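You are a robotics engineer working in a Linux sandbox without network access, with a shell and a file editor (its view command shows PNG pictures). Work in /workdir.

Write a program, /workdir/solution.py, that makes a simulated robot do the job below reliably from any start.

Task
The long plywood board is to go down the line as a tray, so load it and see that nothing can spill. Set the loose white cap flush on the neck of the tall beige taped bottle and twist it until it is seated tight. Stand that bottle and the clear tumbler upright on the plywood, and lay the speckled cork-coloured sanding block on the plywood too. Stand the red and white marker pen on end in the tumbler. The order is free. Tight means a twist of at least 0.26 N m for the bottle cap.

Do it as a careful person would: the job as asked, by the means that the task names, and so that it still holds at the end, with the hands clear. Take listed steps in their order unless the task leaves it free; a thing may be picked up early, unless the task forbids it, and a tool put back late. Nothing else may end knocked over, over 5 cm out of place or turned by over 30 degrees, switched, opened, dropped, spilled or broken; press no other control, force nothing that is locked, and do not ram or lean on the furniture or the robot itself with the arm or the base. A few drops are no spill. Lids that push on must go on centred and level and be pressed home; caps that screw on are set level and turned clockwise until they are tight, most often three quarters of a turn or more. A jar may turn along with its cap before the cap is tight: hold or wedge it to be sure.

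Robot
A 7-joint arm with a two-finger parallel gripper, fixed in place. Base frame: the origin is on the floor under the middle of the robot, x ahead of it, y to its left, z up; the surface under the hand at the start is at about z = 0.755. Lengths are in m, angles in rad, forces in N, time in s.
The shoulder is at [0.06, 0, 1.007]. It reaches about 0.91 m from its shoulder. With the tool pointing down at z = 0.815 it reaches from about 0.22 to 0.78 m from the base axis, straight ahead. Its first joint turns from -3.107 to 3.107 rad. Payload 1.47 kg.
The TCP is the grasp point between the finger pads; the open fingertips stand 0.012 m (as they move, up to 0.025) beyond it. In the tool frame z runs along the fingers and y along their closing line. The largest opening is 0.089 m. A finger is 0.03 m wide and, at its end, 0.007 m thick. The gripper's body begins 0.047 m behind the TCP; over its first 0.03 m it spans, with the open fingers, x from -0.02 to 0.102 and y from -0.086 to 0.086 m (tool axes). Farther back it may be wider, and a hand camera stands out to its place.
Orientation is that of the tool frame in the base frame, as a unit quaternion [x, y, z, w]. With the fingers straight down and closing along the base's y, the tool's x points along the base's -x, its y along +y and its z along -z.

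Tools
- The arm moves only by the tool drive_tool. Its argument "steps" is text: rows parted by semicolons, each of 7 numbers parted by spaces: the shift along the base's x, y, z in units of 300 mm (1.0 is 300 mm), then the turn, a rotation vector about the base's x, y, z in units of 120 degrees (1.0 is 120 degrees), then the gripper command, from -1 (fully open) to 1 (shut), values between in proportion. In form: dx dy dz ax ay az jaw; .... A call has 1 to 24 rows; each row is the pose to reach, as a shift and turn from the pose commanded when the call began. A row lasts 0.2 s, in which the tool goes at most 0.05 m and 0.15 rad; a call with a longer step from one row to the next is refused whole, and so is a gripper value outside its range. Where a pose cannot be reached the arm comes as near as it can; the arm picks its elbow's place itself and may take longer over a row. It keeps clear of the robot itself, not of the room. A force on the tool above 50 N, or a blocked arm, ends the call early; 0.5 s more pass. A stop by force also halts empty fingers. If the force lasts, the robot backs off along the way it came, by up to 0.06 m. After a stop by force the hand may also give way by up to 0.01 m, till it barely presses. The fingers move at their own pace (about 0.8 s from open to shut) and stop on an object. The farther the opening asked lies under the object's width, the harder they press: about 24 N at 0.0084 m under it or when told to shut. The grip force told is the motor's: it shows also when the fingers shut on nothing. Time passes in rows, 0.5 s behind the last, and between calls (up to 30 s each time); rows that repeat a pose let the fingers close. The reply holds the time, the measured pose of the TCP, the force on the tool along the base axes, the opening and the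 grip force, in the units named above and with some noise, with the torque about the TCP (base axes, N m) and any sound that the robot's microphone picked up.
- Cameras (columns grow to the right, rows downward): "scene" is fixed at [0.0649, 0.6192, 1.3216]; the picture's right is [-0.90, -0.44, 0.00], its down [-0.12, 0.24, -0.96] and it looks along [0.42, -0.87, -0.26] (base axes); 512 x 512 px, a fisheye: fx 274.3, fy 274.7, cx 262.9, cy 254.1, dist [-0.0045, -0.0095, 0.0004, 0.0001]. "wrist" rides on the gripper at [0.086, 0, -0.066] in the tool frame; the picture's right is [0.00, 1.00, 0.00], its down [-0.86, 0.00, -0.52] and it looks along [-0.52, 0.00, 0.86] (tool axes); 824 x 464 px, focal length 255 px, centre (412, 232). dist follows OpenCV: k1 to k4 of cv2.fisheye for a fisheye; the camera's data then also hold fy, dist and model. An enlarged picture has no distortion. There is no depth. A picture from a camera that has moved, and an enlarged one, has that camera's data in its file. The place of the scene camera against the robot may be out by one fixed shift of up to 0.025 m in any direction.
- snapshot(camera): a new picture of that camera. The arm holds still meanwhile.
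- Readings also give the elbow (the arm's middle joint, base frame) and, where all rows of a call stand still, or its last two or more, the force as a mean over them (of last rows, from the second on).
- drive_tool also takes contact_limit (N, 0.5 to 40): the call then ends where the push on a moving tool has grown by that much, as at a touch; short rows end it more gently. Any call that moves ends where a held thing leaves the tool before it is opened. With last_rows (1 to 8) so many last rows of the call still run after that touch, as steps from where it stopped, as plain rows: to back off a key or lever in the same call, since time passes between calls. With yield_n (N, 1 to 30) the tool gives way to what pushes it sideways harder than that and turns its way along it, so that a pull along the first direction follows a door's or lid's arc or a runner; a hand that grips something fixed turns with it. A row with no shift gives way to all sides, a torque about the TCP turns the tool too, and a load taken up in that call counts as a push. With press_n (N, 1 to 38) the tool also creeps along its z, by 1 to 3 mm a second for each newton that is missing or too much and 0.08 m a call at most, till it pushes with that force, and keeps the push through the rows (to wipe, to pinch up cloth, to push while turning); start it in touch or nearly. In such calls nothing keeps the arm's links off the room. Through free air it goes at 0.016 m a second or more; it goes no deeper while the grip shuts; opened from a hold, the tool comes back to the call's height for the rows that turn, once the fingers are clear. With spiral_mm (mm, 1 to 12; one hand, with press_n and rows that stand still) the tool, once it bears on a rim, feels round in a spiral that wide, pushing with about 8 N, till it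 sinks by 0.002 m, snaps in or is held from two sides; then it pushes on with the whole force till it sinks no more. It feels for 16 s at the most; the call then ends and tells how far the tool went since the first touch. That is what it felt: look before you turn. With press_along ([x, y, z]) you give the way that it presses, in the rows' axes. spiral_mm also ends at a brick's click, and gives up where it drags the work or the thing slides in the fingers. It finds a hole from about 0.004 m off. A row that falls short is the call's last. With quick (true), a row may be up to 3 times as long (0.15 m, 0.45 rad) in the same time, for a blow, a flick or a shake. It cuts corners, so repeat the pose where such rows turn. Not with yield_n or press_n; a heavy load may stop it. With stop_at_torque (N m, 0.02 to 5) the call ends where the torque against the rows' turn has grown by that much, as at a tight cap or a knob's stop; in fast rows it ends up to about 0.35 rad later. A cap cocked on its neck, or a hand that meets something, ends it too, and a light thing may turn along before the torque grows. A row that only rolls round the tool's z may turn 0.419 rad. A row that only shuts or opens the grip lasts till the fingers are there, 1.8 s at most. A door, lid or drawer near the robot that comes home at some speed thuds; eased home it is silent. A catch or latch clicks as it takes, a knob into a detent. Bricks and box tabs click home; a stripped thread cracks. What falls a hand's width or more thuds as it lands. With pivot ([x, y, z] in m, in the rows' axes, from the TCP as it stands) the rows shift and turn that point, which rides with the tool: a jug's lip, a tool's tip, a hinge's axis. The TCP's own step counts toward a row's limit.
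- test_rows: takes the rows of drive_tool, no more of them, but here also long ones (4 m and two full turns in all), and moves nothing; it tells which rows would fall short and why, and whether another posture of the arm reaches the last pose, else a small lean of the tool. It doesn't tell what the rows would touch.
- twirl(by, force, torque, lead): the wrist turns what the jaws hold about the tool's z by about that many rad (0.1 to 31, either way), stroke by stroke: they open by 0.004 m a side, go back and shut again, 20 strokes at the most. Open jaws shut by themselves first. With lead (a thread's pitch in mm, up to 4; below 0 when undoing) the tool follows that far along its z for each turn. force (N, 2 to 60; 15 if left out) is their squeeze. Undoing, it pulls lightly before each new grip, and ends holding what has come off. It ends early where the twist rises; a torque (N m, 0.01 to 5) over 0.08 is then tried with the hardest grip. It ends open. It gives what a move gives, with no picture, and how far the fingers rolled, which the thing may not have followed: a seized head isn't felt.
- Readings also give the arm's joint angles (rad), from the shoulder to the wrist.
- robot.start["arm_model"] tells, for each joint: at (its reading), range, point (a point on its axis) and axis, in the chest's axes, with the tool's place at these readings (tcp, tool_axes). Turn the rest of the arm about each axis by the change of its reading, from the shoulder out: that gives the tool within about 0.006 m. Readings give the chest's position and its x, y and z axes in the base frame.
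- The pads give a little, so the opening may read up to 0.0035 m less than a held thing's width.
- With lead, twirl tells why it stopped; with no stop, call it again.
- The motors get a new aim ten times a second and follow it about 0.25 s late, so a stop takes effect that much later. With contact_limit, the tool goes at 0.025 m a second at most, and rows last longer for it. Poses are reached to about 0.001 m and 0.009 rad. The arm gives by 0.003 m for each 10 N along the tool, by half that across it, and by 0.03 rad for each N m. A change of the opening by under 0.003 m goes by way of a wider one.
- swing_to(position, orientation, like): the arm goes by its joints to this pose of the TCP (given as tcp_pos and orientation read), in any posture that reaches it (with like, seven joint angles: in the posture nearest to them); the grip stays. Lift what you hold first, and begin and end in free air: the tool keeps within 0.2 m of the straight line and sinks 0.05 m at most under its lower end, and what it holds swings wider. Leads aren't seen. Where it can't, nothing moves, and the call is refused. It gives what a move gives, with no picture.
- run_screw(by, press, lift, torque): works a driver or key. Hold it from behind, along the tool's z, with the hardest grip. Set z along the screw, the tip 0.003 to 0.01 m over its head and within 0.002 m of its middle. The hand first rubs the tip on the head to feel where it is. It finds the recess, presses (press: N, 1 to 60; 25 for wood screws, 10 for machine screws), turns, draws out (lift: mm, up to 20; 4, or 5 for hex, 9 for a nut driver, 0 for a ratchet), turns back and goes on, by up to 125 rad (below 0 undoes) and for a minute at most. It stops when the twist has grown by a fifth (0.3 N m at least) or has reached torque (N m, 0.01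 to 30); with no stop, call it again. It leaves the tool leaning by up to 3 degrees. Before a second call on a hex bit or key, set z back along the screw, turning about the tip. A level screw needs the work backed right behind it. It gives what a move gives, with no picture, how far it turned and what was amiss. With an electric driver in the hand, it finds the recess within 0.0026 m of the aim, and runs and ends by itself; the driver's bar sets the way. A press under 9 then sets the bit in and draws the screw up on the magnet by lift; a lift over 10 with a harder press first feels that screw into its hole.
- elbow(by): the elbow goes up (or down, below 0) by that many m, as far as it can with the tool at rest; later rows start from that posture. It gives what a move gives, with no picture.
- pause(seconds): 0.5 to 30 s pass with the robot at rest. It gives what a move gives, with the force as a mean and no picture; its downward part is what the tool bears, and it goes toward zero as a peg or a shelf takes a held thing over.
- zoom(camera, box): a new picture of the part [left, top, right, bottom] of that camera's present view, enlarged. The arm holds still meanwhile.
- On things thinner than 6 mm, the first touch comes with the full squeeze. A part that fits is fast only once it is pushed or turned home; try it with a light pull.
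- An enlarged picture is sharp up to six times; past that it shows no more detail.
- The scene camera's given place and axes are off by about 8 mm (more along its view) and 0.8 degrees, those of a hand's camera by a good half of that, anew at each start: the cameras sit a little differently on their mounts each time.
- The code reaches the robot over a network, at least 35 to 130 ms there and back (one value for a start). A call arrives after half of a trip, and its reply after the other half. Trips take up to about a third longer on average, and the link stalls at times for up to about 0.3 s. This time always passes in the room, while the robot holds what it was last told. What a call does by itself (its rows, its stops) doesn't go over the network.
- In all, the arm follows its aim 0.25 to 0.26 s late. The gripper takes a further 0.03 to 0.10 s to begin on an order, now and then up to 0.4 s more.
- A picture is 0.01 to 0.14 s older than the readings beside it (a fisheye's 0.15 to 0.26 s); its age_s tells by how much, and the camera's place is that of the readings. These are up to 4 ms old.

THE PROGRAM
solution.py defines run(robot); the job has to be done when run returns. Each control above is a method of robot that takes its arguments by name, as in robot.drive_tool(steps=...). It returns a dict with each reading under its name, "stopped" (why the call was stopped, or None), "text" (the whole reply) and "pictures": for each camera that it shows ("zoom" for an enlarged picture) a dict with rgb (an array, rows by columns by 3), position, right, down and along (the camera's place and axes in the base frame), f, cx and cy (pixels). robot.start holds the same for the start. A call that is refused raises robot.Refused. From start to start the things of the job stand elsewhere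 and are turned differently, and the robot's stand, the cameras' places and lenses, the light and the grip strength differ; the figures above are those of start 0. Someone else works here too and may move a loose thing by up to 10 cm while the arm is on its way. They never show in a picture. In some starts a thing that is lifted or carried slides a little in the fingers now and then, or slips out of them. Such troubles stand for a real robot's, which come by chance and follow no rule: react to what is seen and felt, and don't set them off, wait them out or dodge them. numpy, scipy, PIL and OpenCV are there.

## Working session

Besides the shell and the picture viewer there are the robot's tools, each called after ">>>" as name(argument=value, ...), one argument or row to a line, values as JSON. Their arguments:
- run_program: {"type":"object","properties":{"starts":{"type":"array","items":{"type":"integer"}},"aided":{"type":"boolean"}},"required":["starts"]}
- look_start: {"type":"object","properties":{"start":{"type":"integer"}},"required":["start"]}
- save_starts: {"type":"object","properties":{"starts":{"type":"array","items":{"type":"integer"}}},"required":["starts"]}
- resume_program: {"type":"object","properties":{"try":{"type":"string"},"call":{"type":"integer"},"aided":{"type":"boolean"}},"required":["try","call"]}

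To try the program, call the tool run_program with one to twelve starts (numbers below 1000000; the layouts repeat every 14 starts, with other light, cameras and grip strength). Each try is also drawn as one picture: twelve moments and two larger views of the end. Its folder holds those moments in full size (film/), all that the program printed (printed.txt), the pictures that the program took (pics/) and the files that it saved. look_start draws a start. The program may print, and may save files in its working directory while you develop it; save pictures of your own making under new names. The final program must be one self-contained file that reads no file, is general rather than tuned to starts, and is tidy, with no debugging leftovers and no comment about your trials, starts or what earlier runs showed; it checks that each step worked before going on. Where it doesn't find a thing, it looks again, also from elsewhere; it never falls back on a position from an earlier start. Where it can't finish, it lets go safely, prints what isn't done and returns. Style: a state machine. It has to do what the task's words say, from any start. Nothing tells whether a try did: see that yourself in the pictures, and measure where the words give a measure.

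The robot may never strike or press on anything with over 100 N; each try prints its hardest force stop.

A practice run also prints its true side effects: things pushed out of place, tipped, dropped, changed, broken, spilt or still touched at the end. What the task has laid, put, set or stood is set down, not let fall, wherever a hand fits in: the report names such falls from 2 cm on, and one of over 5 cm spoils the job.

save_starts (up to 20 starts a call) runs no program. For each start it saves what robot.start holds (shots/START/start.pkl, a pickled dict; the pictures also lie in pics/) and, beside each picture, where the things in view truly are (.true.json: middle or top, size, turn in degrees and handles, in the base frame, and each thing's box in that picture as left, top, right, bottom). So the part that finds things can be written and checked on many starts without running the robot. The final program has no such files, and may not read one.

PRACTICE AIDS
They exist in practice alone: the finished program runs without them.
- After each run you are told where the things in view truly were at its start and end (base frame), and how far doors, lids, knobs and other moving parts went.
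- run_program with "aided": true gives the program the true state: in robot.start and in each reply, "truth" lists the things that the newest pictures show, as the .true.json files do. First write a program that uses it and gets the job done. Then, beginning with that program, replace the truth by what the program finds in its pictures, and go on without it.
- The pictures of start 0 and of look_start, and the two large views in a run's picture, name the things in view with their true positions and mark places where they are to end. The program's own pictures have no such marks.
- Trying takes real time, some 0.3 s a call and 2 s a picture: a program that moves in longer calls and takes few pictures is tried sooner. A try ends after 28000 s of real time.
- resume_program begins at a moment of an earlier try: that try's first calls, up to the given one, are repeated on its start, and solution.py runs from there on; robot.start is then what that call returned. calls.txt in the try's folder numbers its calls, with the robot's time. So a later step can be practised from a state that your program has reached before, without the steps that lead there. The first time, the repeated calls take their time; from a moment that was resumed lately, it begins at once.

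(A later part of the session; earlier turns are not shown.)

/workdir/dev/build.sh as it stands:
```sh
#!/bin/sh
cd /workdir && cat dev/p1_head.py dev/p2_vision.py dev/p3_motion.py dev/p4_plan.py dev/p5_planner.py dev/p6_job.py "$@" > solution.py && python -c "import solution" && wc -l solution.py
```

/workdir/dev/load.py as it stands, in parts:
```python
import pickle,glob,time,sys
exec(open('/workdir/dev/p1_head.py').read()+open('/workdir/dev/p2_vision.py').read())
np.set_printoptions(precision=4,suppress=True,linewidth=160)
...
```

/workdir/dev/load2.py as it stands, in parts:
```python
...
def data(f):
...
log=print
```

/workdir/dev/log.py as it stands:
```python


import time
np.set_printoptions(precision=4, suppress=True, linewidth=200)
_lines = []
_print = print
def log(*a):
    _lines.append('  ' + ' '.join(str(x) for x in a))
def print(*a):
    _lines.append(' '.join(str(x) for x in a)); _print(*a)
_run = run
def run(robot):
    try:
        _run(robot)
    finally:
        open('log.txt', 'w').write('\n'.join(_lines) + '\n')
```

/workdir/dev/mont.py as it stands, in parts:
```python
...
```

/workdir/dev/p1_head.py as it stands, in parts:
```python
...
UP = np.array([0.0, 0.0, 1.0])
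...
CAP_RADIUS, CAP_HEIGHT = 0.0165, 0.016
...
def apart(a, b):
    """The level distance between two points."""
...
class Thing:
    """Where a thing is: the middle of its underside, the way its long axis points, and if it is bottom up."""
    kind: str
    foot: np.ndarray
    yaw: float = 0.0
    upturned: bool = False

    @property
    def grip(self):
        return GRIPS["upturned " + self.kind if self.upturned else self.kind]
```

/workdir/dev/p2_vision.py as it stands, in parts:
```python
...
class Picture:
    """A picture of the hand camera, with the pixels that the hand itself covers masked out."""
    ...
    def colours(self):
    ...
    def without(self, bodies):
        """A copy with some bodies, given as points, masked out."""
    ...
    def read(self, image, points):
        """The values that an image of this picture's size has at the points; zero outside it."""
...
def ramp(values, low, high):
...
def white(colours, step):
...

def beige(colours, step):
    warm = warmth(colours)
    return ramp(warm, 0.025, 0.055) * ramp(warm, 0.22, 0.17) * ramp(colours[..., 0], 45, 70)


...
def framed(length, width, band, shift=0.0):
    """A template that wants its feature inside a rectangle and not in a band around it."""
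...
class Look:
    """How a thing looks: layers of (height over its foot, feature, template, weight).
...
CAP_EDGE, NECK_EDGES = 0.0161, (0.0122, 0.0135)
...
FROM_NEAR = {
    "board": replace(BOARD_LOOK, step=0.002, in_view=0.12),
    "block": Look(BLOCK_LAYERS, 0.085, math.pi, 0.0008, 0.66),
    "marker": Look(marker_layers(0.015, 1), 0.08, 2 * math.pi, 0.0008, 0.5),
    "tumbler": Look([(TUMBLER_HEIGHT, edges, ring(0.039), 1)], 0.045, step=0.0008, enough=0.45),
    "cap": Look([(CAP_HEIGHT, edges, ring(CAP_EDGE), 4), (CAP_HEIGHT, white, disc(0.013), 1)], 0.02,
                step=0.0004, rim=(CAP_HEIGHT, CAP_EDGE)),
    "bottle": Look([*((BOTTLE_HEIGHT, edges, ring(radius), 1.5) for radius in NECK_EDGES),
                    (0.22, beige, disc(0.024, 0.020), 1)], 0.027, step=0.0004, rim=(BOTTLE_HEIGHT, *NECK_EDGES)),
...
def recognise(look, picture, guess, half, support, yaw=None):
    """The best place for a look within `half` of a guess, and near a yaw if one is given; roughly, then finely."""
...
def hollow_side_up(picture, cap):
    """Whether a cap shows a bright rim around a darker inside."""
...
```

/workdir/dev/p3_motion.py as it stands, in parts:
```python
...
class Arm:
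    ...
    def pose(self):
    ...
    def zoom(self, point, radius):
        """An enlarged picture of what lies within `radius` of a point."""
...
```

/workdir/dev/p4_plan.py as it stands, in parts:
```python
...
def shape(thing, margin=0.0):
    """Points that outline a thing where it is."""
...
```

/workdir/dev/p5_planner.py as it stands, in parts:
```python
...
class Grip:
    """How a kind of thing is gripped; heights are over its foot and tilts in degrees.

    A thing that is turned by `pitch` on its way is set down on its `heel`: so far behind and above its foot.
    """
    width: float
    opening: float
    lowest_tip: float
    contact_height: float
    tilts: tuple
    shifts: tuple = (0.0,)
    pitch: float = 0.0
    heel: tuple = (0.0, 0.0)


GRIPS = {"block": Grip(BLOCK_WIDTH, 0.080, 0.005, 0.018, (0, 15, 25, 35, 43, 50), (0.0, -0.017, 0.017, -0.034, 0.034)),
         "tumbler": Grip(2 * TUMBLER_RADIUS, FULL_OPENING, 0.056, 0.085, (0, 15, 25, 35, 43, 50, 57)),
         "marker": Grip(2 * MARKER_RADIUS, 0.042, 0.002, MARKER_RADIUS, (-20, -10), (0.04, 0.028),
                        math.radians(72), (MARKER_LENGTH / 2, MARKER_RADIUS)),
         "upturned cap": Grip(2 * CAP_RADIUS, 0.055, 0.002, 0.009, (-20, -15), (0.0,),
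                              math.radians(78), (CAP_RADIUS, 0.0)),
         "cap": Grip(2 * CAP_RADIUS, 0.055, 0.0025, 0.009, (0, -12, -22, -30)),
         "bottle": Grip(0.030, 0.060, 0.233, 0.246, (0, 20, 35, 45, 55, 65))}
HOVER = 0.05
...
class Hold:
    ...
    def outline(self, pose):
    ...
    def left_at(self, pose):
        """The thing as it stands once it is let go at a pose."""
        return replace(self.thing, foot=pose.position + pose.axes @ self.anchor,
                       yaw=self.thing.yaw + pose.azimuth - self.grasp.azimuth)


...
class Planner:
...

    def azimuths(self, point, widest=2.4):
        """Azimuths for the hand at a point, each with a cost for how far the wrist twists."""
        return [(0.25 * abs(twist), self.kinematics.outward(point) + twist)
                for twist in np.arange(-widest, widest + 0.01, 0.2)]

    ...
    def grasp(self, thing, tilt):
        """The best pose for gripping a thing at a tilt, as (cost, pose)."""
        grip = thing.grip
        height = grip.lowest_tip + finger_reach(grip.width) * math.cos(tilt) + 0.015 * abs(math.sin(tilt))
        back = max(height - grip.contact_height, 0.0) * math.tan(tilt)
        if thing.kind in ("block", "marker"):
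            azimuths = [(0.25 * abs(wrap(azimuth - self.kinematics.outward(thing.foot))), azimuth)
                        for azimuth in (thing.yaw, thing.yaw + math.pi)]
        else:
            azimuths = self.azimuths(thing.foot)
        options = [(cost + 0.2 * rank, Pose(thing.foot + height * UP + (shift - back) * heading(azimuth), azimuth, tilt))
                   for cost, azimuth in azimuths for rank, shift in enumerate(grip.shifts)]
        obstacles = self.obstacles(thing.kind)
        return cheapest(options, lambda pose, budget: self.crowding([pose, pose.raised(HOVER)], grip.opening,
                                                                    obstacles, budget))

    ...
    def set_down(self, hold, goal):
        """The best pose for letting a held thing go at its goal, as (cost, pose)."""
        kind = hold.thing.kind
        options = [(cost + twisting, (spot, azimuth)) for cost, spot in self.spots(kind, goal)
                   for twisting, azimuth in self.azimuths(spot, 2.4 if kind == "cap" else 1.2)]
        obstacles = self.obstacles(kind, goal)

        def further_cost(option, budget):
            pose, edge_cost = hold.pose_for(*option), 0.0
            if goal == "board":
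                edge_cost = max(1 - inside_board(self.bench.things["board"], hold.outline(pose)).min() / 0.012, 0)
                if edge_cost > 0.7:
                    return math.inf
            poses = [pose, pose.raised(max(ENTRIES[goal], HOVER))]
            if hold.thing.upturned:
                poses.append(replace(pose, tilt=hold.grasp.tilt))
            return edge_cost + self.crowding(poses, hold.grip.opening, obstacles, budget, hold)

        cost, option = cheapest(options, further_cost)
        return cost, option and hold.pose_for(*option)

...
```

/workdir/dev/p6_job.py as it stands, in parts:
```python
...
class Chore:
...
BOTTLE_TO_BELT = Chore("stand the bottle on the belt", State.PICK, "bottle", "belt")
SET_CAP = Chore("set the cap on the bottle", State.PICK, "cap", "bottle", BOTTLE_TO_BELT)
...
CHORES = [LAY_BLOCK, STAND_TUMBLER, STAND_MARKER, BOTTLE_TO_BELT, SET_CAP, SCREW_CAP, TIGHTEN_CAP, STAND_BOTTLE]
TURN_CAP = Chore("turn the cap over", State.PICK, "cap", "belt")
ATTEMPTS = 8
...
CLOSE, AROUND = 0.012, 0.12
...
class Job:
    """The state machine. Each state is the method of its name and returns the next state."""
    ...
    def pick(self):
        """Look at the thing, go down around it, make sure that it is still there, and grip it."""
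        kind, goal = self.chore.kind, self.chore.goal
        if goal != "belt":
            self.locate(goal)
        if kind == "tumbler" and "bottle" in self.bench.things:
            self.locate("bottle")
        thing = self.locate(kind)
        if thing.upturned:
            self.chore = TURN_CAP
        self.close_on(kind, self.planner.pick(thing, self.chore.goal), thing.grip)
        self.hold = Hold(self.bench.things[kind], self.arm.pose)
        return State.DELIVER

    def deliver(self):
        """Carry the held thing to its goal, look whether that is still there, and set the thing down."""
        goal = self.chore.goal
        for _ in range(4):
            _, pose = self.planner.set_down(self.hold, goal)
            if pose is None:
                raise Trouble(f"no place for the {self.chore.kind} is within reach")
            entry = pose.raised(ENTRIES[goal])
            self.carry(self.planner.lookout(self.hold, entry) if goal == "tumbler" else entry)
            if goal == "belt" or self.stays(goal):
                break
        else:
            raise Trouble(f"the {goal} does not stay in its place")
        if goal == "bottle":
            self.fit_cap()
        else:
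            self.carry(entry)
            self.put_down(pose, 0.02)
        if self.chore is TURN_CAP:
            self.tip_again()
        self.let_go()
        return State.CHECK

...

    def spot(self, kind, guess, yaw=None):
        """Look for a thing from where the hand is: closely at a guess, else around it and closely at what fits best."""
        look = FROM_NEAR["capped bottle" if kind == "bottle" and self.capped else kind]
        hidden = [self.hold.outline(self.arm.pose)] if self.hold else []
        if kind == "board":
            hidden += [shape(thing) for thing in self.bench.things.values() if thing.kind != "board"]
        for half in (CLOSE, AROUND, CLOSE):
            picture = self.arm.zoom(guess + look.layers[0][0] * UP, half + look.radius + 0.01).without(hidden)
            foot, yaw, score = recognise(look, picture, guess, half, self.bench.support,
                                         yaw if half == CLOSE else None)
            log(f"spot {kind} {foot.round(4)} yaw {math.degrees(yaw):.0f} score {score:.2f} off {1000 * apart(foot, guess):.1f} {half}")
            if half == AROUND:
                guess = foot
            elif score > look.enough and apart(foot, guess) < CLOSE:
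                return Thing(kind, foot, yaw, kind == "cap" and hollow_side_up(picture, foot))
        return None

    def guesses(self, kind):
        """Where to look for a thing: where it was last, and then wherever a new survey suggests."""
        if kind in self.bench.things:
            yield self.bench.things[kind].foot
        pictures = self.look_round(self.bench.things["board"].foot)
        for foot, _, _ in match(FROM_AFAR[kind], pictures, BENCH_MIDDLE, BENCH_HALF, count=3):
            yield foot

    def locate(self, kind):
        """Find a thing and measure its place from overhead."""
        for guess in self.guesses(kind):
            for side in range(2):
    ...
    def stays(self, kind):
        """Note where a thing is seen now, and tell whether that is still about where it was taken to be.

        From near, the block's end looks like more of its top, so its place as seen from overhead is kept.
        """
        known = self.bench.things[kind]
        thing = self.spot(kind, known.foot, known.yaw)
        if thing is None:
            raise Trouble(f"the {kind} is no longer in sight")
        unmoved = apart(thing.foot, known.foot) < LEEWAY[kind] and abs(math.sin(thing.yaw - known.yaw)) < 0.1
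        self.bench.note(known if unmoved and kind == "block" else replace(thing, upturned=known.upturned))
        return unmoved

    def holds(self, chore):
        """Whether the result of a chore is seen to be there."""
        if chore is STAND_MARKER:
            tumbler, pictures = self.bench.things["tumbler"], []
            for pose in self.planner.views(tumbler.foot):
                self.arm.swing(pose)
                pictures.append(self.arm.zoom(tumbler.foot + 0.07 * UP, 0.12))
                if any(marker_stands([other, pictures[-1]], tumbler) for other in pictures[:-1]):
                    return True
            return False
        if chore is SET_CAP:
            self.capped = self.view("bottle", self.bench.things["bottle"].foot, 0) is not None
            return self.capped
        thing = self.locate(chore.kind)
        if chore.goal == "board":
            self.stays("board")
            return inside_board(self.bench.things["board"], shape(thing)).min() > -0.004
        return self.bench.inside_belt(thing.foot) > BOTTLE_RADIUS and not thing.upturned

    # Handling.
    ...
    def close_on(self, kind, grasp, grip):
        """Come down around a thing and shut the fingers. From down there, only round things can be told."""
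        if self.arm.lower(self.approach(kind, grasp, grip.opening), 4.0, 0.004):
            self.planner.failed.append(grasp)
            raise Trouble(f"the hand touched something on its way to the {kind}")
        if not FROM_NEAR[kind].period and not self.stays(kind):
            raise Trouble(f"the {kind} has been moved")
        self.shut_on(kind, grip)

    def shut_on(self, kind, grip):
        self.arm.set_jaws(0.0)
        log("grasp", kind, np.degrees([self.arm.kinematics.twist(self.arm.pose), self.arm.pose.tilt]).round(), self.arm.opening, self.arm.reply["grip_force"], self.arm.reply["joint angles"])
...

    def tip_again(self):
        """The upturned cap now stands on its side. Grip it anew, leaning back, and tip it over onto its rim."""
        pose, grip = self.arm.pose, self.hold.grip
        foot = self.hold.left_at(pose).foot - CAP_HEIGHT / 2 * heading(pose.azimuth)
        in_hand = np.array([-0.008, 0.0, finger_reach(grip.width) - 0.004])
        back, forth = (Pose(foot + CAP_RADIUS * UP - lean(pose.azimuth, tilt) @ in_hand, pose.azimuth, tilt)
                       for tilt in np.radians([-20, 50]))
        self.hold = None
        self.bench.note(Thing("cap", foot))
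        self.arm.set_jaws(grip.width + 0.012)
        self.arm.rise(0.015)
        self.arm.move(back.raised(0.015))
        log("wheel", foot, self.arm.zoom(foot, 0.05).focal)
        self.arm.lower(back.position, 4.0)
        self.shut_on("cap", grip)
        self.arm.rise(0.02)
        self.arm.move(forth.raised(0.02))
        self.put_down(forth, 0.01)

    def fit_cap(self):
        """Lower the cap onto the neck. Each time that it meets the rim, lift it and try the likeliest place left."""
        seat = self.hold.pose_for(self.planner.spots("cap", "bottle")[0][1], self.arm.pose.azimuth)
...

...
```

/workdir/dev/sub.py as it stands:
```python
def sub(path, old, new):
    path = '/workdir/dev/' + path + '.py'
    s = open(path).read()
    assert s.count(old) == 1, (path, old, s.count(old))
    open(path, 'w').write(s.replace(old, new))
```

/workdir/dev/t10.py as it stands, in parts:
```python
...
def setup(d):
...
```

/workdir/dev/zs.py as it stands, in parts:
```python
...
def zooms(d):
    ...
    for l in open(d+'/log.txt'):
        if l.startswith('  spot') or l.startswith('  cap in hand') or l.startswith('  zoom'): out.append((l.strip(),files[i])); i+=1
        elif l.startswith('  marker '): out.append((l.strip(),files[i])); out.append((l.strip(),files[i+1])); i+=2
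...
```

>>> run_program(
  starts=[43,39],
)

```text
start 43: the program ran to its end; ended at 407 s after 250 calls; force stops 0; side effects: bottle/cap tipped; picture: runs/027_start43/film.png
truly, at the start (base frame, m): taped bottle middle [0.525, 0.03, 0.881], turned -51.0 degrees; sanding block middle [0.219, 0.495, 0.77], turned 143.0 degrees; long plywood offcut middle [0.431, 0.529, 0.75], turned -128.0 degrees; tumbler middle [0.407, 0.244, 0.801], turned 130.0 degrees; marker pen middle [0.117, 0.619, 0.764], turned 147.0 degrees; shoe hammer middle [0.096, 0.463, 0.767], turned 139.0 degrees
truly, at the end (base frame, m): taped bottle middle [0.621, 0.241, 0.873], turned -31.0 degrees; sanding block middle [0.219, 0.495, 0.77], turned 143.0 degrees; long plywood offcut middle [0.431, 0.529, 0.75], turned -128.0 degrees; tumbler middle [0.407, 0.244, 0.801], turned 130.0 degrees; marker pen middle [0.117, 0.619, 0.764], turned 147.0 degrees; tack dish middle [-0.103, 0.654, 0.767], turned 135.0 degrees; rubber stamp middle [0.025, 0.682, 0.794], turned 140.0 degrees; shoe hammer middle [0.096, 0.463, 0.767], turned 139.0 degrees; lot ticket middle [-0.053, 0.76, 0.755], turned 129.0 degrees
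truly, parts that move: pliers handle turns from 0 (shut) to 30 (open) degrees: 0 at the start, 0 to 0 on the way, 0 at the end
DELIVER: the arm fell short of its aim
PICK: the cap is no longer in sight
PICK: the cap is no longer in sight
PICK: the cap is no longer in sight
PICK: the cap is no longer in sight
PICK: the cap is no longer in sight
PICK: the cap is no longer in sight
PICK: the cap is no longer in sight
Not done: set the cap on the bottle.

start 39: the program ran to its end; ended at 426 s after 256 calls; force stops 0; side effects: bottle/cap tipped; picture: runs/027_start39/film.png
truly, at the start (base frame, m): taped bottle middle [0.374, -0.237, 0.881], turned 138.0 degrees; sanding block middle [0.387, 0.221, 0.77], turned -82.0 degrees; long plywood offcut middle [0.746, 0.097, 0.75], turned 179.0 degrees; tumbler middle [0.228, -0.069, 0.801], turned 5.0 degrees; marker pen middle [0.397, 0.377, 0.764], turned 94.0 degrees
truly, at the end (base frame, m): taped bottle middle [0.46, -0.205, 0.873], turned 148.0 degrees; sanding block middle [0.387, 0.221, 0.77], turned -82.0 degrees; long plywood offcut middle [0.746, 0.097, 0.75], turned 179.0 degrees; tumbler middle [0.228, -0.069, 0.801], turned 5.0 degrees; marker pen middle [0.397, 0.377, 0.764], turned 94.0 degrees; bottle cap middle [0.446, -0.011, 0.755], turned -30.0 degrees; ink pad middle [0.325, 0.081, 0.763], turned 90.0 degrees
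truly, parts that move: pliers handle turns from 0 (shut) to 30 (open) degrees: 0 at the start, 0 to 0 on the way, 0 at the end
DELIVER: the fingers did not close on the cap
PICK: the cap has been moved
PICK: the cap has been moved
PICK: the cap has been moved
PICK: the cap has been moved
PICK: the cap has been moved
PICK: the cap has been moved
PICK: the cap has been moved
Not done: set the cap on the bottle.
```

```bash
cd /workdir && for s in 43 39; do grep -n -A22 -m1 "grasp cap" runs/027_start$s/log.txt | grep -v -E "gauge|hollow" | cut -c1-330; done; python - <<'E'
import re
s=open('/workdir/dev/zs.py').read().replace("l.startswith('  zoom')","l.startswith('  wheel')")
open('/workdir/dev/zs.py','w').write(s)
E
python dev/mont.py /tmp/m.png 3 420 $(python dev/zs.py runs/027_start43 "wheel|spot cap" | sed -n '3,8p') $(python dev/zs.py runs/027_start39 "wheel|spot cap" | sed -n '3,8p')
```

```text
22:  grasp cap [-34. -15.] 0.0322 25.1 [0.293, 0.36, 0.049, 2.119, 0.152, 0.901, 0.428]
23-  route [([0.468, 0.17, 0.809], -0.6), ([0.509, 0.07, 0.809], 0.1), ([0.703, 0.123, 0.809], 0.6), ([0.703, 0.123, 0.801], 0.6)]
24-   [-0.935, 1.302, 1.216, 2.005, 0.452, -0.173, -1.827]
25-  route [([0.703, 0.123, 0.801], 0.6)]
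26-   [-0.939, 1.312, 1.218, 2.005, 0.443, -0.178, -1.834]
27-  put down True -1.4 [-0.2  0.1  1. ] 0.0322
28-  short Pose(position=array([0.7251, 0.1444, 0.794 ]), azimuth=0.809450716798352, tilt=np.float64(-0.3490658503988659)) [0.7227 0.1429 0.7944] [0.279, 1.335, -0.126, 0.391, 0.0, 1.599, -0.564] clock: 155.4
29-tcp_pos: [0.7227, 0.1429, 0.7944]
30-orientation: [0.915, 0.389, -0.099, 0.046]
31-ft_force: [-0.1, -0.3, 0.0]
32-ft_torque: [0.0, -0.03, 0.01]
33-gripper_width: 0.0444
34-grip_force: 0.1
35-joint angles: [0.279, 1.335, -0.126, 0.391, 0.0, 1.599, -0.564]
36-elbow: [0.3474, 0.0772, 1.0241]
37-out of reach, appr
38-DELIVER: the arm fell short of its aim
39-  spot bottle [0.6204 0.2393 0.747 ] yaw 0 score 0.85 off 0.3 0.012
40-  spot cap [0.7198 0.1336 0.747 ] yaw 0 score 0.36 off 4.7 0.012
41-  spot cap [0.756  0.0196 0.755 ] yaw 0 score 0.50 off 121.3 0.12
42-  spot cap [0.7565 0.0193 0.755 ] yaw 0 score 0.48 off 0.6 0.012
43-  spot cap [0.7217 0.1307 0.747 ] yaw 0 score 0.34 off 7.3 0.012
44-  spot cap [0.6143 0.2273 0.747 ] yaw 0 score 0.47 off 137.5 0.12
23:  grasp cap [-22. -20.] 0.0323 27.7 [-0.635, 0.065, -0.063, 2.541, 0.147, 0.874, 0.206]
24-  route [([0.305, -0.18, 0.928], -0.4), ([0.45, -0.02, 0.928], -1.0), ([0.45, -0.02, 0.803], -1.0)]
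25-   [-1.311, -0.97, 1.838, 2.693, -0.267, 0.297, 1.974]
26-  route [([0.45, -0.02, 0.803], -1.0)]
27-   [-1.316, -0.972, 1.838, 2.69, -0.267, 0.297, 1.97]
28-  put down True -2.1 [0.  0.2 0.2] 0.0323
29-  wheel [ 0.4575 -0.0337  0.7449] 658.2
30-  grasp cap [-57. -20.] 0.0002 23.2 [-2.637, -0.391, 2.388, 2.241, 0.651, 0.97, 0.386]
31-DELIVER: the fingers did not close on the cap
32-  spot bottle [ 0.4601 -0.2037  0.747 ] yaw 0 score 0.84 off 0.2 0.012
33-  spot cap [ 0.4464 -0.0102  0.747 ] yaw 0 score 0.93 off 26.1 0.012
34-  spot cap [ 0.4464 -0.0102  0.747 ] yaw 0 score 0.88 off 26.0 0.12
35-  spot cap [ 0.4464 -0.0102  0.747 ] yaw 0 score 0.94 off 0.0 0.012
37-  spot cap [ 0.4463 -0.0099  0.747 ] yaw 0 score 0.93 off 0.4 0.012
40-  spot cap [ 0.4486 -0.0102  0.747 ] yaw 0 score 0.75 off 2.3 0.012
43-  spot cap [ 0.4341 -0.0095  0.747 ] yaw 0 score 0.65 off 14.5 0.012
45-  spot cap [ 0.4444 -0.0099  0.747 ] yaw 0 score 0.64 off 4.1 0.12
```

View /tmp/m.png

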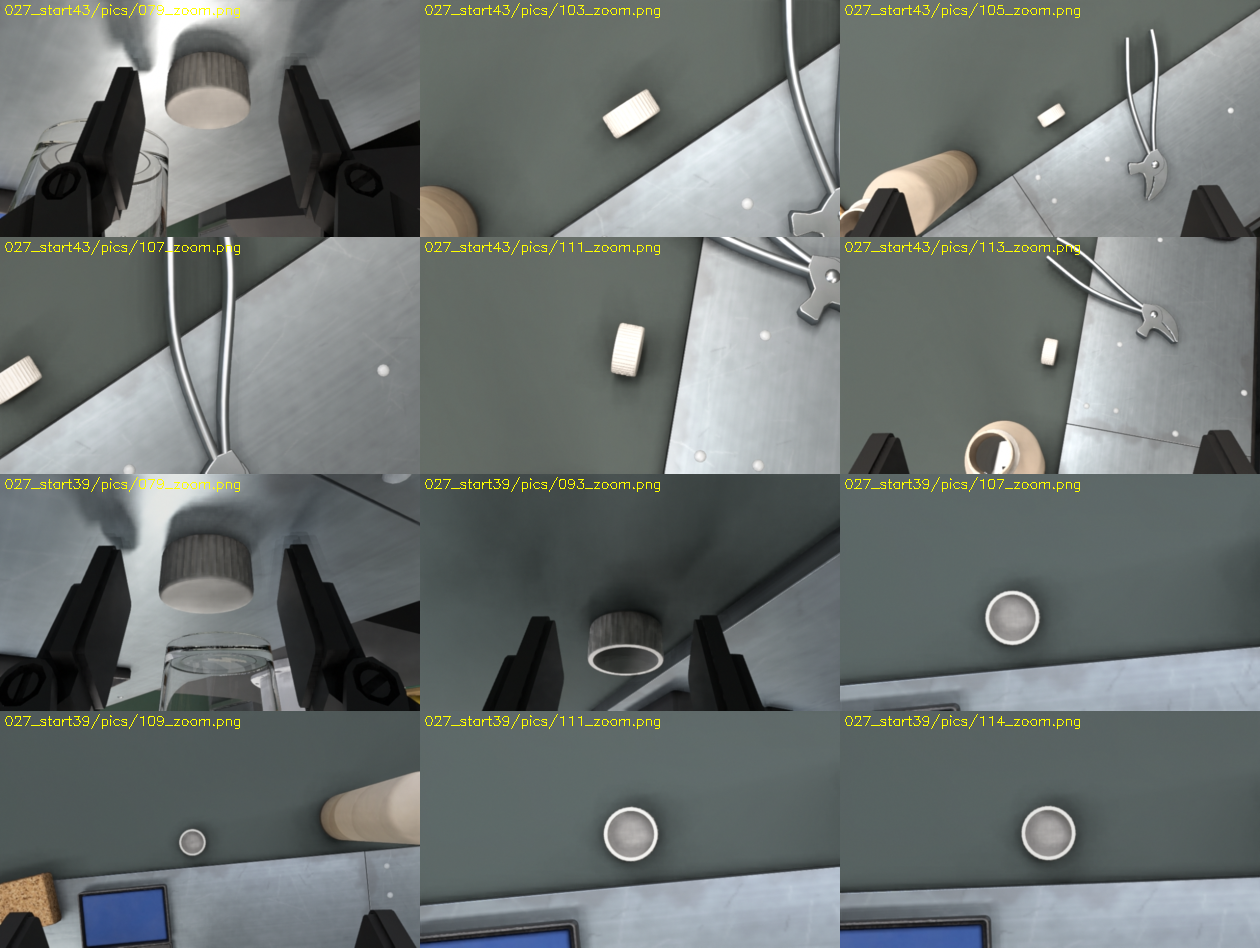

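```bash
cd /workdir && python - <<'E'
import sys,re; sys.path.insert(0,'dev')
from sub import sub
sub('p1_head', '''    """Where a thing is: the middle of its underside, the way its long axis points, and if it is bottom up."""
    kind: str
    foot: np.ndarray
    yaw: float = 0.0
    upturned: bool = False

    @property
    def grip(self):
        return GRIPS["upturned " + self.kind if self.upturned else self.kind]
''', '''    """Where a thing is: the middle of its underside and the way its axis points. A fallen cap may lie `awry`."""
    kind: str
    foot: np.ndarray
    yaw: float = 0.0
    awry: str = ""

    @property
    def grip(self):
        return GRIPS[self.awry or self.kind]
''')
sub('p2_vision', '''def beige(colours, step):''', '''def pale(colours, step):
    """White that is brighter than what lies around it."""
    shade = colours.mean(-1)
    return white(colours, step) * ramp(shade / cv2.GaussianBlur(shade, (0, 0), 0.012 / step), 1.0, 1.1)


def beige(colours, step):''')
sub('p2_vision', '''                step=0.0004, rim=(CAP_HEIGHT, CAP_EDGE)),
''', '''                step=0.0004, enough=0.58, rim=(CAP_HEIGHT, CAP_EDGE)),
    "cap on its side": Look([(0.022, pale, framed(CAP_HEIGHT, 2 * CAP_RADIUS, 0.006), 1)], 0.028, math.pi, 0.0006, 0.7),
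''')
sub('p5_planner', '''    A thing that is turned by `pitch` on its way is set down on its `heel`: so far behind and above its foot.
''', '''    A thing that is turned by `pitch` on its way is set down on its `heel`: so far behind and above its foot.
    The wrist does that best with the given `twist`.
''')
sub('p5_planner', '''    heel: tuple = (0.0, 0.0)
''', '''    heel: tuple = (0.0, 0.0)
    twist: float = 0.0
''')
sub('p5_planner', '''         "upturned cap": Grip(2 * CAP_RADIUS, 0.055, 0.002, 0.009, (-20, -15), (0.0,),
                              math.radians(78), (CAP_RADIUS, 0.0)),
''', '')
sub('p5_planner', '''         "bottle": Grip(''', '''         "upturned cap": Grip(2 * CAP_RADIUS, 0.055, 0.002, 0.009, (-22, -16), (0.0,),
                              math.radians(80), (CAP_RADIUS, 0.0), 1.4),
         "cap on its side": Grip(2 * CAP_RADIUS, 0.055, 0.004, CAP_RADIUS, (-20, -12), (0.008,),
                                 math.radians(70), (CAP_HEIGHT / 2, 0.0), 1.4),
         "bottle": Grip(''')
sub('p5_planner', '''        return replace(self.thing, foot=pose.position + pose.axes @ self.anchor,
                       yaw=self.thing.yaw + pose.azimuth - self.grasp.azimuth)
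''', '''        askew = 0.0 if self.thing.awry else self.thing.yaw - self.grasp.azimuth
        return replace(self.thing, foot=pose.position + pose.axes @ self.anchor, yaw=pose.azimuth + askew)
''')
sub('p5_planner', '''    def azimuths(self, point, widest=2.4):
        """Azimuths for the hand at a point, each with a cost for how far the wrist twists."""
        return [(0.25 * abs(twist), self''', '''    def azimuths(self, point, grip, widest=2.4):
        """Azimuths for the hand at a point, each with a cost for how far the wrist twists."""
        return [(0.25 * abs(twist - grip.twist), self''')
sub('p5_planner', '''        else:
            azimuths = self.azimuths(thing.foot)
''', '''        elif thing.awry == "cap on its side":
            azimuths = [(0.0, thing.yaw), (3.0, thing.yaw + math.pi)]
        else:
            azimuths = self.azimuths(thing.foot, grip)
''')
sub('p5_planner', 'self.azimuths(spot, 2.4 if', 'self.azimuths(spot, hold.grip, 2.4 if')
sub('p5_planner', 'if hold.thing.upturned:', 'if hold.thing.awry:')
sub('p6_job', 'if thing.upturned:', 'if thing.awry:')
sub('p6_job', '''        if self.chore is TURN_CAP:
            self.tip_again()
''', '')
s=open('dev/p6_job.py').read()
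a=s.index('    def tip_again'); b=s.index('    def fit_cap'); s=s[:a]+s[b:]
a=s.index('    def spot('); b=s.index('    def guesses')
s=s[:a]+'''    def spot(self, kind, guess, yaw=None):
        """Look for a thing from where the hand is: closely at a guess, else around it and closely at what fits best."""
        names = {"cap": ["cap", "cap on its side"], "bottle": ["capped bottle" if self.capped else "bottle"]}
        looks = {name: FROM_NEAR[name] for name in names.get(kind, [kind])}
        height, radius = max((look.layers[0][0], look.radius) for look in looks.values())
        hidden = [self.hold.outline(self.arm.pose)] if self.hold else []
        if kind == "board":
            hidden += [shape(thing) for thing in self.bench.things.values() if thing.kind != "board"]
        for half, hint in ((CLOSE, yaw), (AROUND, None), (CLOSE, None)):
            picture = self.arm.zoom(guess + height * UP, half + radius + 0.01).without(hidden)
            found = {name: recognise(look, picture, guess, half, self.bench.support, hint) for name, look in looks.items()}
            name = max(found, key=lambda name: found[name][2] - looks[name].enough)
            foot, yaw, score = found[name]
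            log(f"spot {name} {foot.round(4)} yaw {math.degrees(yaw):.0f} score {score:.2f} off {1000 * apart(foot, guess):.1f} {half}")
            if half == AROUND:
                guess = foot
            elif score > looks[name].enough and apart(foot, guess) < CLOSE:
                return self.cap_as_seen(name, picture, foot, yaw) if kind == "cap" else Thing(kind, foot, yaw)
        return None

    def cap_as_seen(self, name, picture, foot, yaw):
        """How the cap lies. On its side, its yaw is that of its top, which is taken to face as it was left."""
        if name == "cap":
            return Thing("cap", foot, 0.0, "upturned cap" if hollow_side_up(picture, foot) else "")
        left = self.bench.things.get("cap", Thing("cap", foot)).yaw
        return Thing("cap", foot, yaw + math.pi * (math.cos(yaw - left) < 0), name)

'''+s[b:]
open('dev/p6_job.py','w').write(s)
sub('p6_job', 'replace(thing, upturned=known.upturned))', 'thing)')
sub('p6_job', '''        known = self.bench.things[kind]
        thing = self.spot(''', '''        known = self.bench.things[kind]
        thing = known if known.awry else self.spot(''')
sub('p6_job', '''        From near, the block's end looks like more of its top, so its place as seen from overhead is kept.
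''', '''        The block and a cap that lies awry are hard to measure from near, so their places from overhead are kept.
''')
sub('p6_job', ' and not thing.upturned\n', '\n')
sub('p6_job', 'if not FROM_NEAR[kind].period and not self.stays(kind):', 'if not FROM_NEAR[kind].period and grasp.tilt >= 0 and not self.stays(kind):')
sub('p6_job', '''        self.shut_on(kind, grip)

    def shut_on(self, kind, grip):
''', '')
sub('p6_job', '.min() > -0.004', '.min() > -0.007')
sub('p6_job', 'TURN_CAP = Chore("turn the cap over"', 'TURN_CAP = Chore("give the fallen cap a quarter turn"')
E
cat > dev/t11.py <<'E'
exec(open('/workdir/dev/t10.py').read().split("two=")[0])
log=lambda *a:None
for d,sel in (('027_start43',slice(0,16)),('027_start39',slice(0,8)),('026_start43',slice(0,7)),('026_start44',slice(0,7))):
    d='/workdir/runs/'+d; cam=setup(d)
    for l,f in [(l,f) for l,f in zooms(d) if 'spot cap' in l][sel]:
        foot=np.array(re.search(r'\[(.*?)\]',l).group(1).split(),float); half=float(l.split()[-1])
        p=Picture(data(f),cam,.08)
        r=recognise(FROM_NEAR['cap on its side'],p,foot,half,lambda x:foot[2])
        print(f[-20:],l[9:70],'| wheel',r[0][:2].round(4),round(math.degrees(r[1])),round(r[2],2))
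E
python dev/t11.py | grep -v True
```

```text
43/pics/069_zoom.png [0.4629 0.1716 0.755 ] yaw 0 score 0.92 off 0.6 0.012 | wheel [0.4607 0.1686] 45 0.61
43/pics/075_zoom.png [0.4626 0.1723 0.755 ] yaw 0 score 0.80 off 0.8 0.012 | wheel [0.4708 0.1647] 121 0.49
43/pics/079_zoom.png [0.4618 0.1724 0.755 ] yaw 0 score 0.78 off 0.8 0.012 | wheel [0.4733 0.1666] 92 0.47
43/pics/103_zoom.png [0.7198 0.1336 0.747 ] yaw 0 score 0.36 off 4.7 0.012 | wheel [0.7176 0.1303] 45 0.98
43/pics/105_zoom.png [0.756  0.0196 0.755 ] yaw 0 score 0.50 off 121.3 0.12 | wheel [0.7175 0.1303] 45 0.98
43/pics/107_zoom.png [0.7565 0.0193 0.755 ] yaw 0 score 0.48 off 0.6 0.012 | wheel [0.7582 0.0225] 96 0.6
43/pics/111_zoom.png [0.7217 0.1307 0.747 ] yaw 0 score 0.34 off 7.3 0.012 | wheel [0.7168 0.1311] 45 0.96
43/pics/113_zoom.png [0.6143 0.2273 0.747 ] yaw 0 score 0.47 off 137.5 0.12 | wheel [0.7167 0.1311] 45 0.94
43/pics/115_zoom.png [0.6074 0.2373 0.747 ] yaw 0 score 0.38 off 12.1 0.012 | wheel [0.6034 0.2582] 164 0.53
43/pics/145_zoom.png [-0.1127  0.6783  0.755 ] yaw 0 score 0.51 off 4.0 0.012 | wheel [-0.1083  0.683 ] 45 0.59
43/pics/151_zoom.png [-0.1349  0.6668  0.755 ] yaw 0 score 0.48 off 25.1 0.012 | wheel [-0.1223  0.671 ] 38 0.44
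43/pics/153_zoom.png [-0.065   0.6996  0.755 ] yaw 0 score 0.47 off 52.2 0.12 | wheel [-0.0441  0.7122] 128 0.63
43/pics/155_zoom.png [-0.0648  0.7021  0.755 ] yaw 0 score 0.46 off 2.5 0.012 | wheel [-0.0673  0.6927] 131 0.51
43/pics/166_zoom.png [-0.1125  0.6785  0.755 ] yaw 0 score 0.51 off 0.2 0.012 | wheel [-0.1084  0.683 ] 45 0.58
43/pics/172_zoom.png [-0.1347  0.6667  0.755 ] yaw 0 score 0.45 off 25.2 0.012 | wheel [-0.1225  0.6704] 36 0.43
43/pics/174_zoom.png [-0.065   0.7019  0.755 ] yaw 0 score 0.45 off 53.0 0.12 | wheel [-0.0448  0.7113] 128 0.63
39/pics/069_zoom.png [ 0.2999 -0.1727  0.755 ] yaw 0 score 0.92 off 0.7 0.012 | wheel [ 0.2965 -0.1736] 11 0.59
39/pics/075_zoom.png [ 0.3008 -0.1731  0.755 ] yaw 0 score 0.81 off 1.0 0.012 | wheel [ 0.3008 -0.1837] 72 0.56
39/pics/079_zoom.png [ 0.3001 -0.1722  0.755 ] yaw 0 score 0.64 off 1.2 0.012 | wheel [ 0.3115 -0.176 ] 106 0.45
39/pics/107_zoom.png [ 0.4464 -0.0102  0.747 ] yaw 0 score 0.93 off 26.1 0.012 | wheel [ 0.4469 -0.0109] 135 0.57
39/pics/109_zoom.png [ 0.4464 -0.0102  0.747 ] yaw 0 score 0.88 off 26.0 0.12 | wheel [ 0.4069 -0.0643] 1 0.54
39/pics/111_zoom.png [ 0.4464 -0.0102  0.747 ] yaw 0 score 0.94 off 0.0 0.012 | wheel [ 0.4465 -0.0105] 135 0.59
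39/pics/114_zoom.png [ 0.4463 -0.0099  0.747 ] yaw 0 score 0.93 off 0.4 0.012 | wheel [ 0.4458 -0.0094] 135 0.59
39/pics/120_zoom.png [ 0.4486 -0.0102  0.747 ] yaw 0 score 0.75 off 2.3 0.012 | wheel [ 0.464  -0.0163] 135 0.25
43/pics/228_zoom.png [0.4627 0.1716 0.755 ] yaw 0 score 0.92 off 0.8 0.012 | wheel [0.4591 0.1715] 176 0.59
43/pics/233_zoom.png [0.463 0.172 0.755] yaw 0 score 0.94 off 0.5 0.012 | wheel [0.4655 0.1704] 74 0.58
43/pics/237_zoom.png [0.4632 0.1723 0.755 ] yaw 0 score 0.88 off 0.3 0.012 | wheel [0.4708 0.1728] 115 0.58
43/pics/250_zoom.png [0.4477 0.1946 0.755 ] yaw 0 score 0.85 off 26.3 0.012 | wheel [0.4417 0.1992] 145 0.12
43/pics/252_zoom.png [0.4478 0.1946 0.755 ] yaw 0 score 0.86 off 26.3 0.12 | wheel [0.3364 0.1593] 45 0.52
43/pics/254_zoom.png [0.4477 0.1946 0.755 ] yaw 0 score 0.87 off 0.1 0.012 | wheel [0.4417 0.199 ] 147 0.12
43/pics/257_zoom.png [0.4476 0.1948 0.755 ] yaw 0 score 0.86 off 0.3 0.012 | wheel [0.4634 0.2045] 42 0.17
44/pics/217_zoom.png [0.4994 0.208  0.755 ] yaw 0 score 0.91 off 1.0 0.012 | wheel [0.4959 0.2082] 176 0.59
44/pics/223_zoom.png [0.4995 0.2079 0.755 ] yaw 0 score 0.93 off 0.1 0.012 | wheel [0.5069 0.2138] 79 0.58
44/pics/226_zoom.png [0.4994 0.208  0.755 ] yaw 0 score 0.85 off 0.1 0.012 | wheel [0.5107 0.2115] 124 0.57
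44/pics/239_zoom.png [0.4849 0.2082 0.755 ] yaw 0 score 0.21 off 13.7 0.012 | wheel [0.4718 0.2075] 45 0.06
44/pics/241_zoom.png [0.5694 0.2314 0.755 ] yaw 0 score 0.74 off 74.5 0.12 | wheel [0.6342 0.215 ] 45 0.61
44/pics/243_zoom.png [0.5679 0.2311 0.755 ] yaw 0 score 0.82 off 1.5 0.012 | wheel [0.5455 0.2358] 24 0.23
44/pics/246_zoom.png [0.5695 0.2318 0.755 ] yaw 0 score 0.80 off 1.8 0.012 | wheel [0.5724 0.2086] 41 0.35
```

```bash
cd /workdir && sed -i 's/0.028, math.pi, 0.0006, 0.7)/0.028, math.pi, 0.0006, 0.75)/' dev/p2_vision.py && cat > dev/e25.py <<'E'

# turn the upright cap over, then let the program turn it back
CHORES[:] = [BOTTLE_TO_BELT, SET_CAP]
_h = hollow_side_up
_n = [0]
def hollow_side_up(picture, cap):
    return _h(picture, cap) or _n[0] == 0
_put = Job.put_down
def put_down(self, *a):
    _put(self, *a); _n[0] += self.chore is TURN_CAP
Job.put_down = put_down
E
dev/build.sh dev/log.py dev/e25.py
```

```text
1522 solution.py
```

>>> run_program(
  starts=[43,39,38],
)

```text
start 43: the program ran to its end; ended at 449 s after 245 calls; force stops 0; side effects: none; picture: runs/028_start43/film.png
truly, at the start (base frame, m): taped bottle middle [0.525, 0.03, 0.881], turned -51.0 degrees; sanding block middle [0.219, 0.495, 0.77], turned 143.0 degrees; long plywood offcut middle [0.431, 0.529, 0.75], turned -128.0 degrees; tumbler middle [0.407, 0.244, 0.801], turned 130.0 degrees; marker pen middle [0.117, 0.619, 0.764], turned 147.0 degrees; shoe hammer middle [0.096, 0.463, 0.767], turned 139.0 degrees
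truly, at the end (base frame, m): taped bottle middle [0.621, 0.261, 0.873], turned -29.0 degrees; sanding block middle [0.219, 0.495, 0.77], turned 143.0 degrees; long plywood offcut middle [0.431, 0.529, 0.75], turned -128.0 degrees; tumbler middle [0.407, 0.244, 0.801], turned 130.0 degrees; marker pen middle [0.117, 0.619, 0.764], turned 147.0 degrees; bottle cap middle [0.236, 0.652, 0.755], turned -27.0 degrees; shoe hammer middle [0.096, 0.463, 0.767], turned 139.0 degrees; rubber stamp middle [0.025, 0.682, 0.794], turned 140.0 degrees; ink pad middle [0.301, 0.371, 0.763], turned 135.0 degrees
truly, parts that move: pliers handle turns from 0 (shut) to 30 (open) degrees: 0 at the start, 0 to 0 on the way, 0 at the end
DELIVER: no way to carry the cap
DELIVER: no way to carry the cap
DELIVER: no way to carry the cap
DELIVER: no way to carry the cap
Not done: set the cap on the bottle.

start 39: the program ran to its end; ended at 306 s after 181 calls; force stops 0; side effects: none; picture: runs/028_start39/film.png
truly, at the start (base frame, m): taped bottle middle [0.374, -0.237, 0.881], turned 138.0 degrees; sanding block middle [0.387, 0.221, 0.77], turned -82.0 degrees; long plywood offcut middle [0.746, 0.097, 0.75], turned 179.0 degrees; tumbler middle [0.228, -0.069, 0.801], turned 5.0 degrees; marker pen middle [0.397, 0.377, 0.764], turned 94.0 degrees
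truly, at the end (base frame, m): taped bottle middle [0.459, -0.205, 0.873], turned 148.0 degrees; sanding block middle [0.387, 0.221, 0.77], turned -82.0 degrees; long plywood offcut middle [0.746, 0.097, 0.75], turned 179.0 degrees; tumbler middle [0.228, -0.069, 0.801], turned 5.0 degrees; marker pen middle [0.397, 0.377, 0.764], turned 94.0 degrees; bottle cap middle [0.459, -0.205, 0.998], turned 137.0 degrees; pliers handle middle [0.365, -0.401, 0.76], turned to 0.0 degrees (shut 0.0, open 30.0); lasting pliers middle [0.385, -0.413, 0.76], turned 153.0 degrees
truly, parts that move: pliers handle turns from 0 (shut) to 30 (open) degrees: 0 at the start, 0 to 0 on the way, 0 at the end

start 38: the program ran to its end; ended at 331 s after 197 calls; force stops 0; side effects: none; picture: runs/028_start38/film.png
truly, at the start (base frame, m): taped bottle middle [0.411, -0.268, 0.881], turned -68.0 degrees; sanding block middle [0.523, 0.392, 0.77], turned -101.0 degrees; long plywood offcut middle [0.683, 0.208, 0.75], turned -180.0 degrees; tumbler middle [0.533, 0.089, 0.801], turned -91.0 degrees; marker pen middle [0.52, 0.549, 0.764], turned 102.0 degrees; ink pad middle [0.475, 0.244, 0.763], turned 90.0 degrees; shoe hammer middle [0.395, 0.453, 0.767], turned 94.0 degrees
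truly, at the end (base frame, m): taped bottle middle [0.62, -0.22, 0.873], turned -52.0 degrees; sanding block middle [0.523, 0.392, 0.77], turned -101.0 degrees; long plywood offcut middle [0.683, 0.208, 0.75], turned -180.0 degrees; tumbler middle [0.533, 0.089, 0.801], turned -91.0 degrees; marker pen middle [0.52, 0.549, 0.764], turned 102.0 degrees; bottle cap middle [0.62, -0.22, 0.998], turned 57.0 degrees; pliers handle middle [0.515, -0.401, 0.76], turned to 0.0 degrees (shut 0.0, open 30.0); lasting pliers middle [0.535, -0.413, 0.76], turned 153.0 degrees
truly, parts that move: pliers handle turns from 0 (shut) to 30 (open) degrees: 0 at the start, 0 to 0 on the way, 0 at the end
DELIVER: the bottle slipped out of the fingers
```

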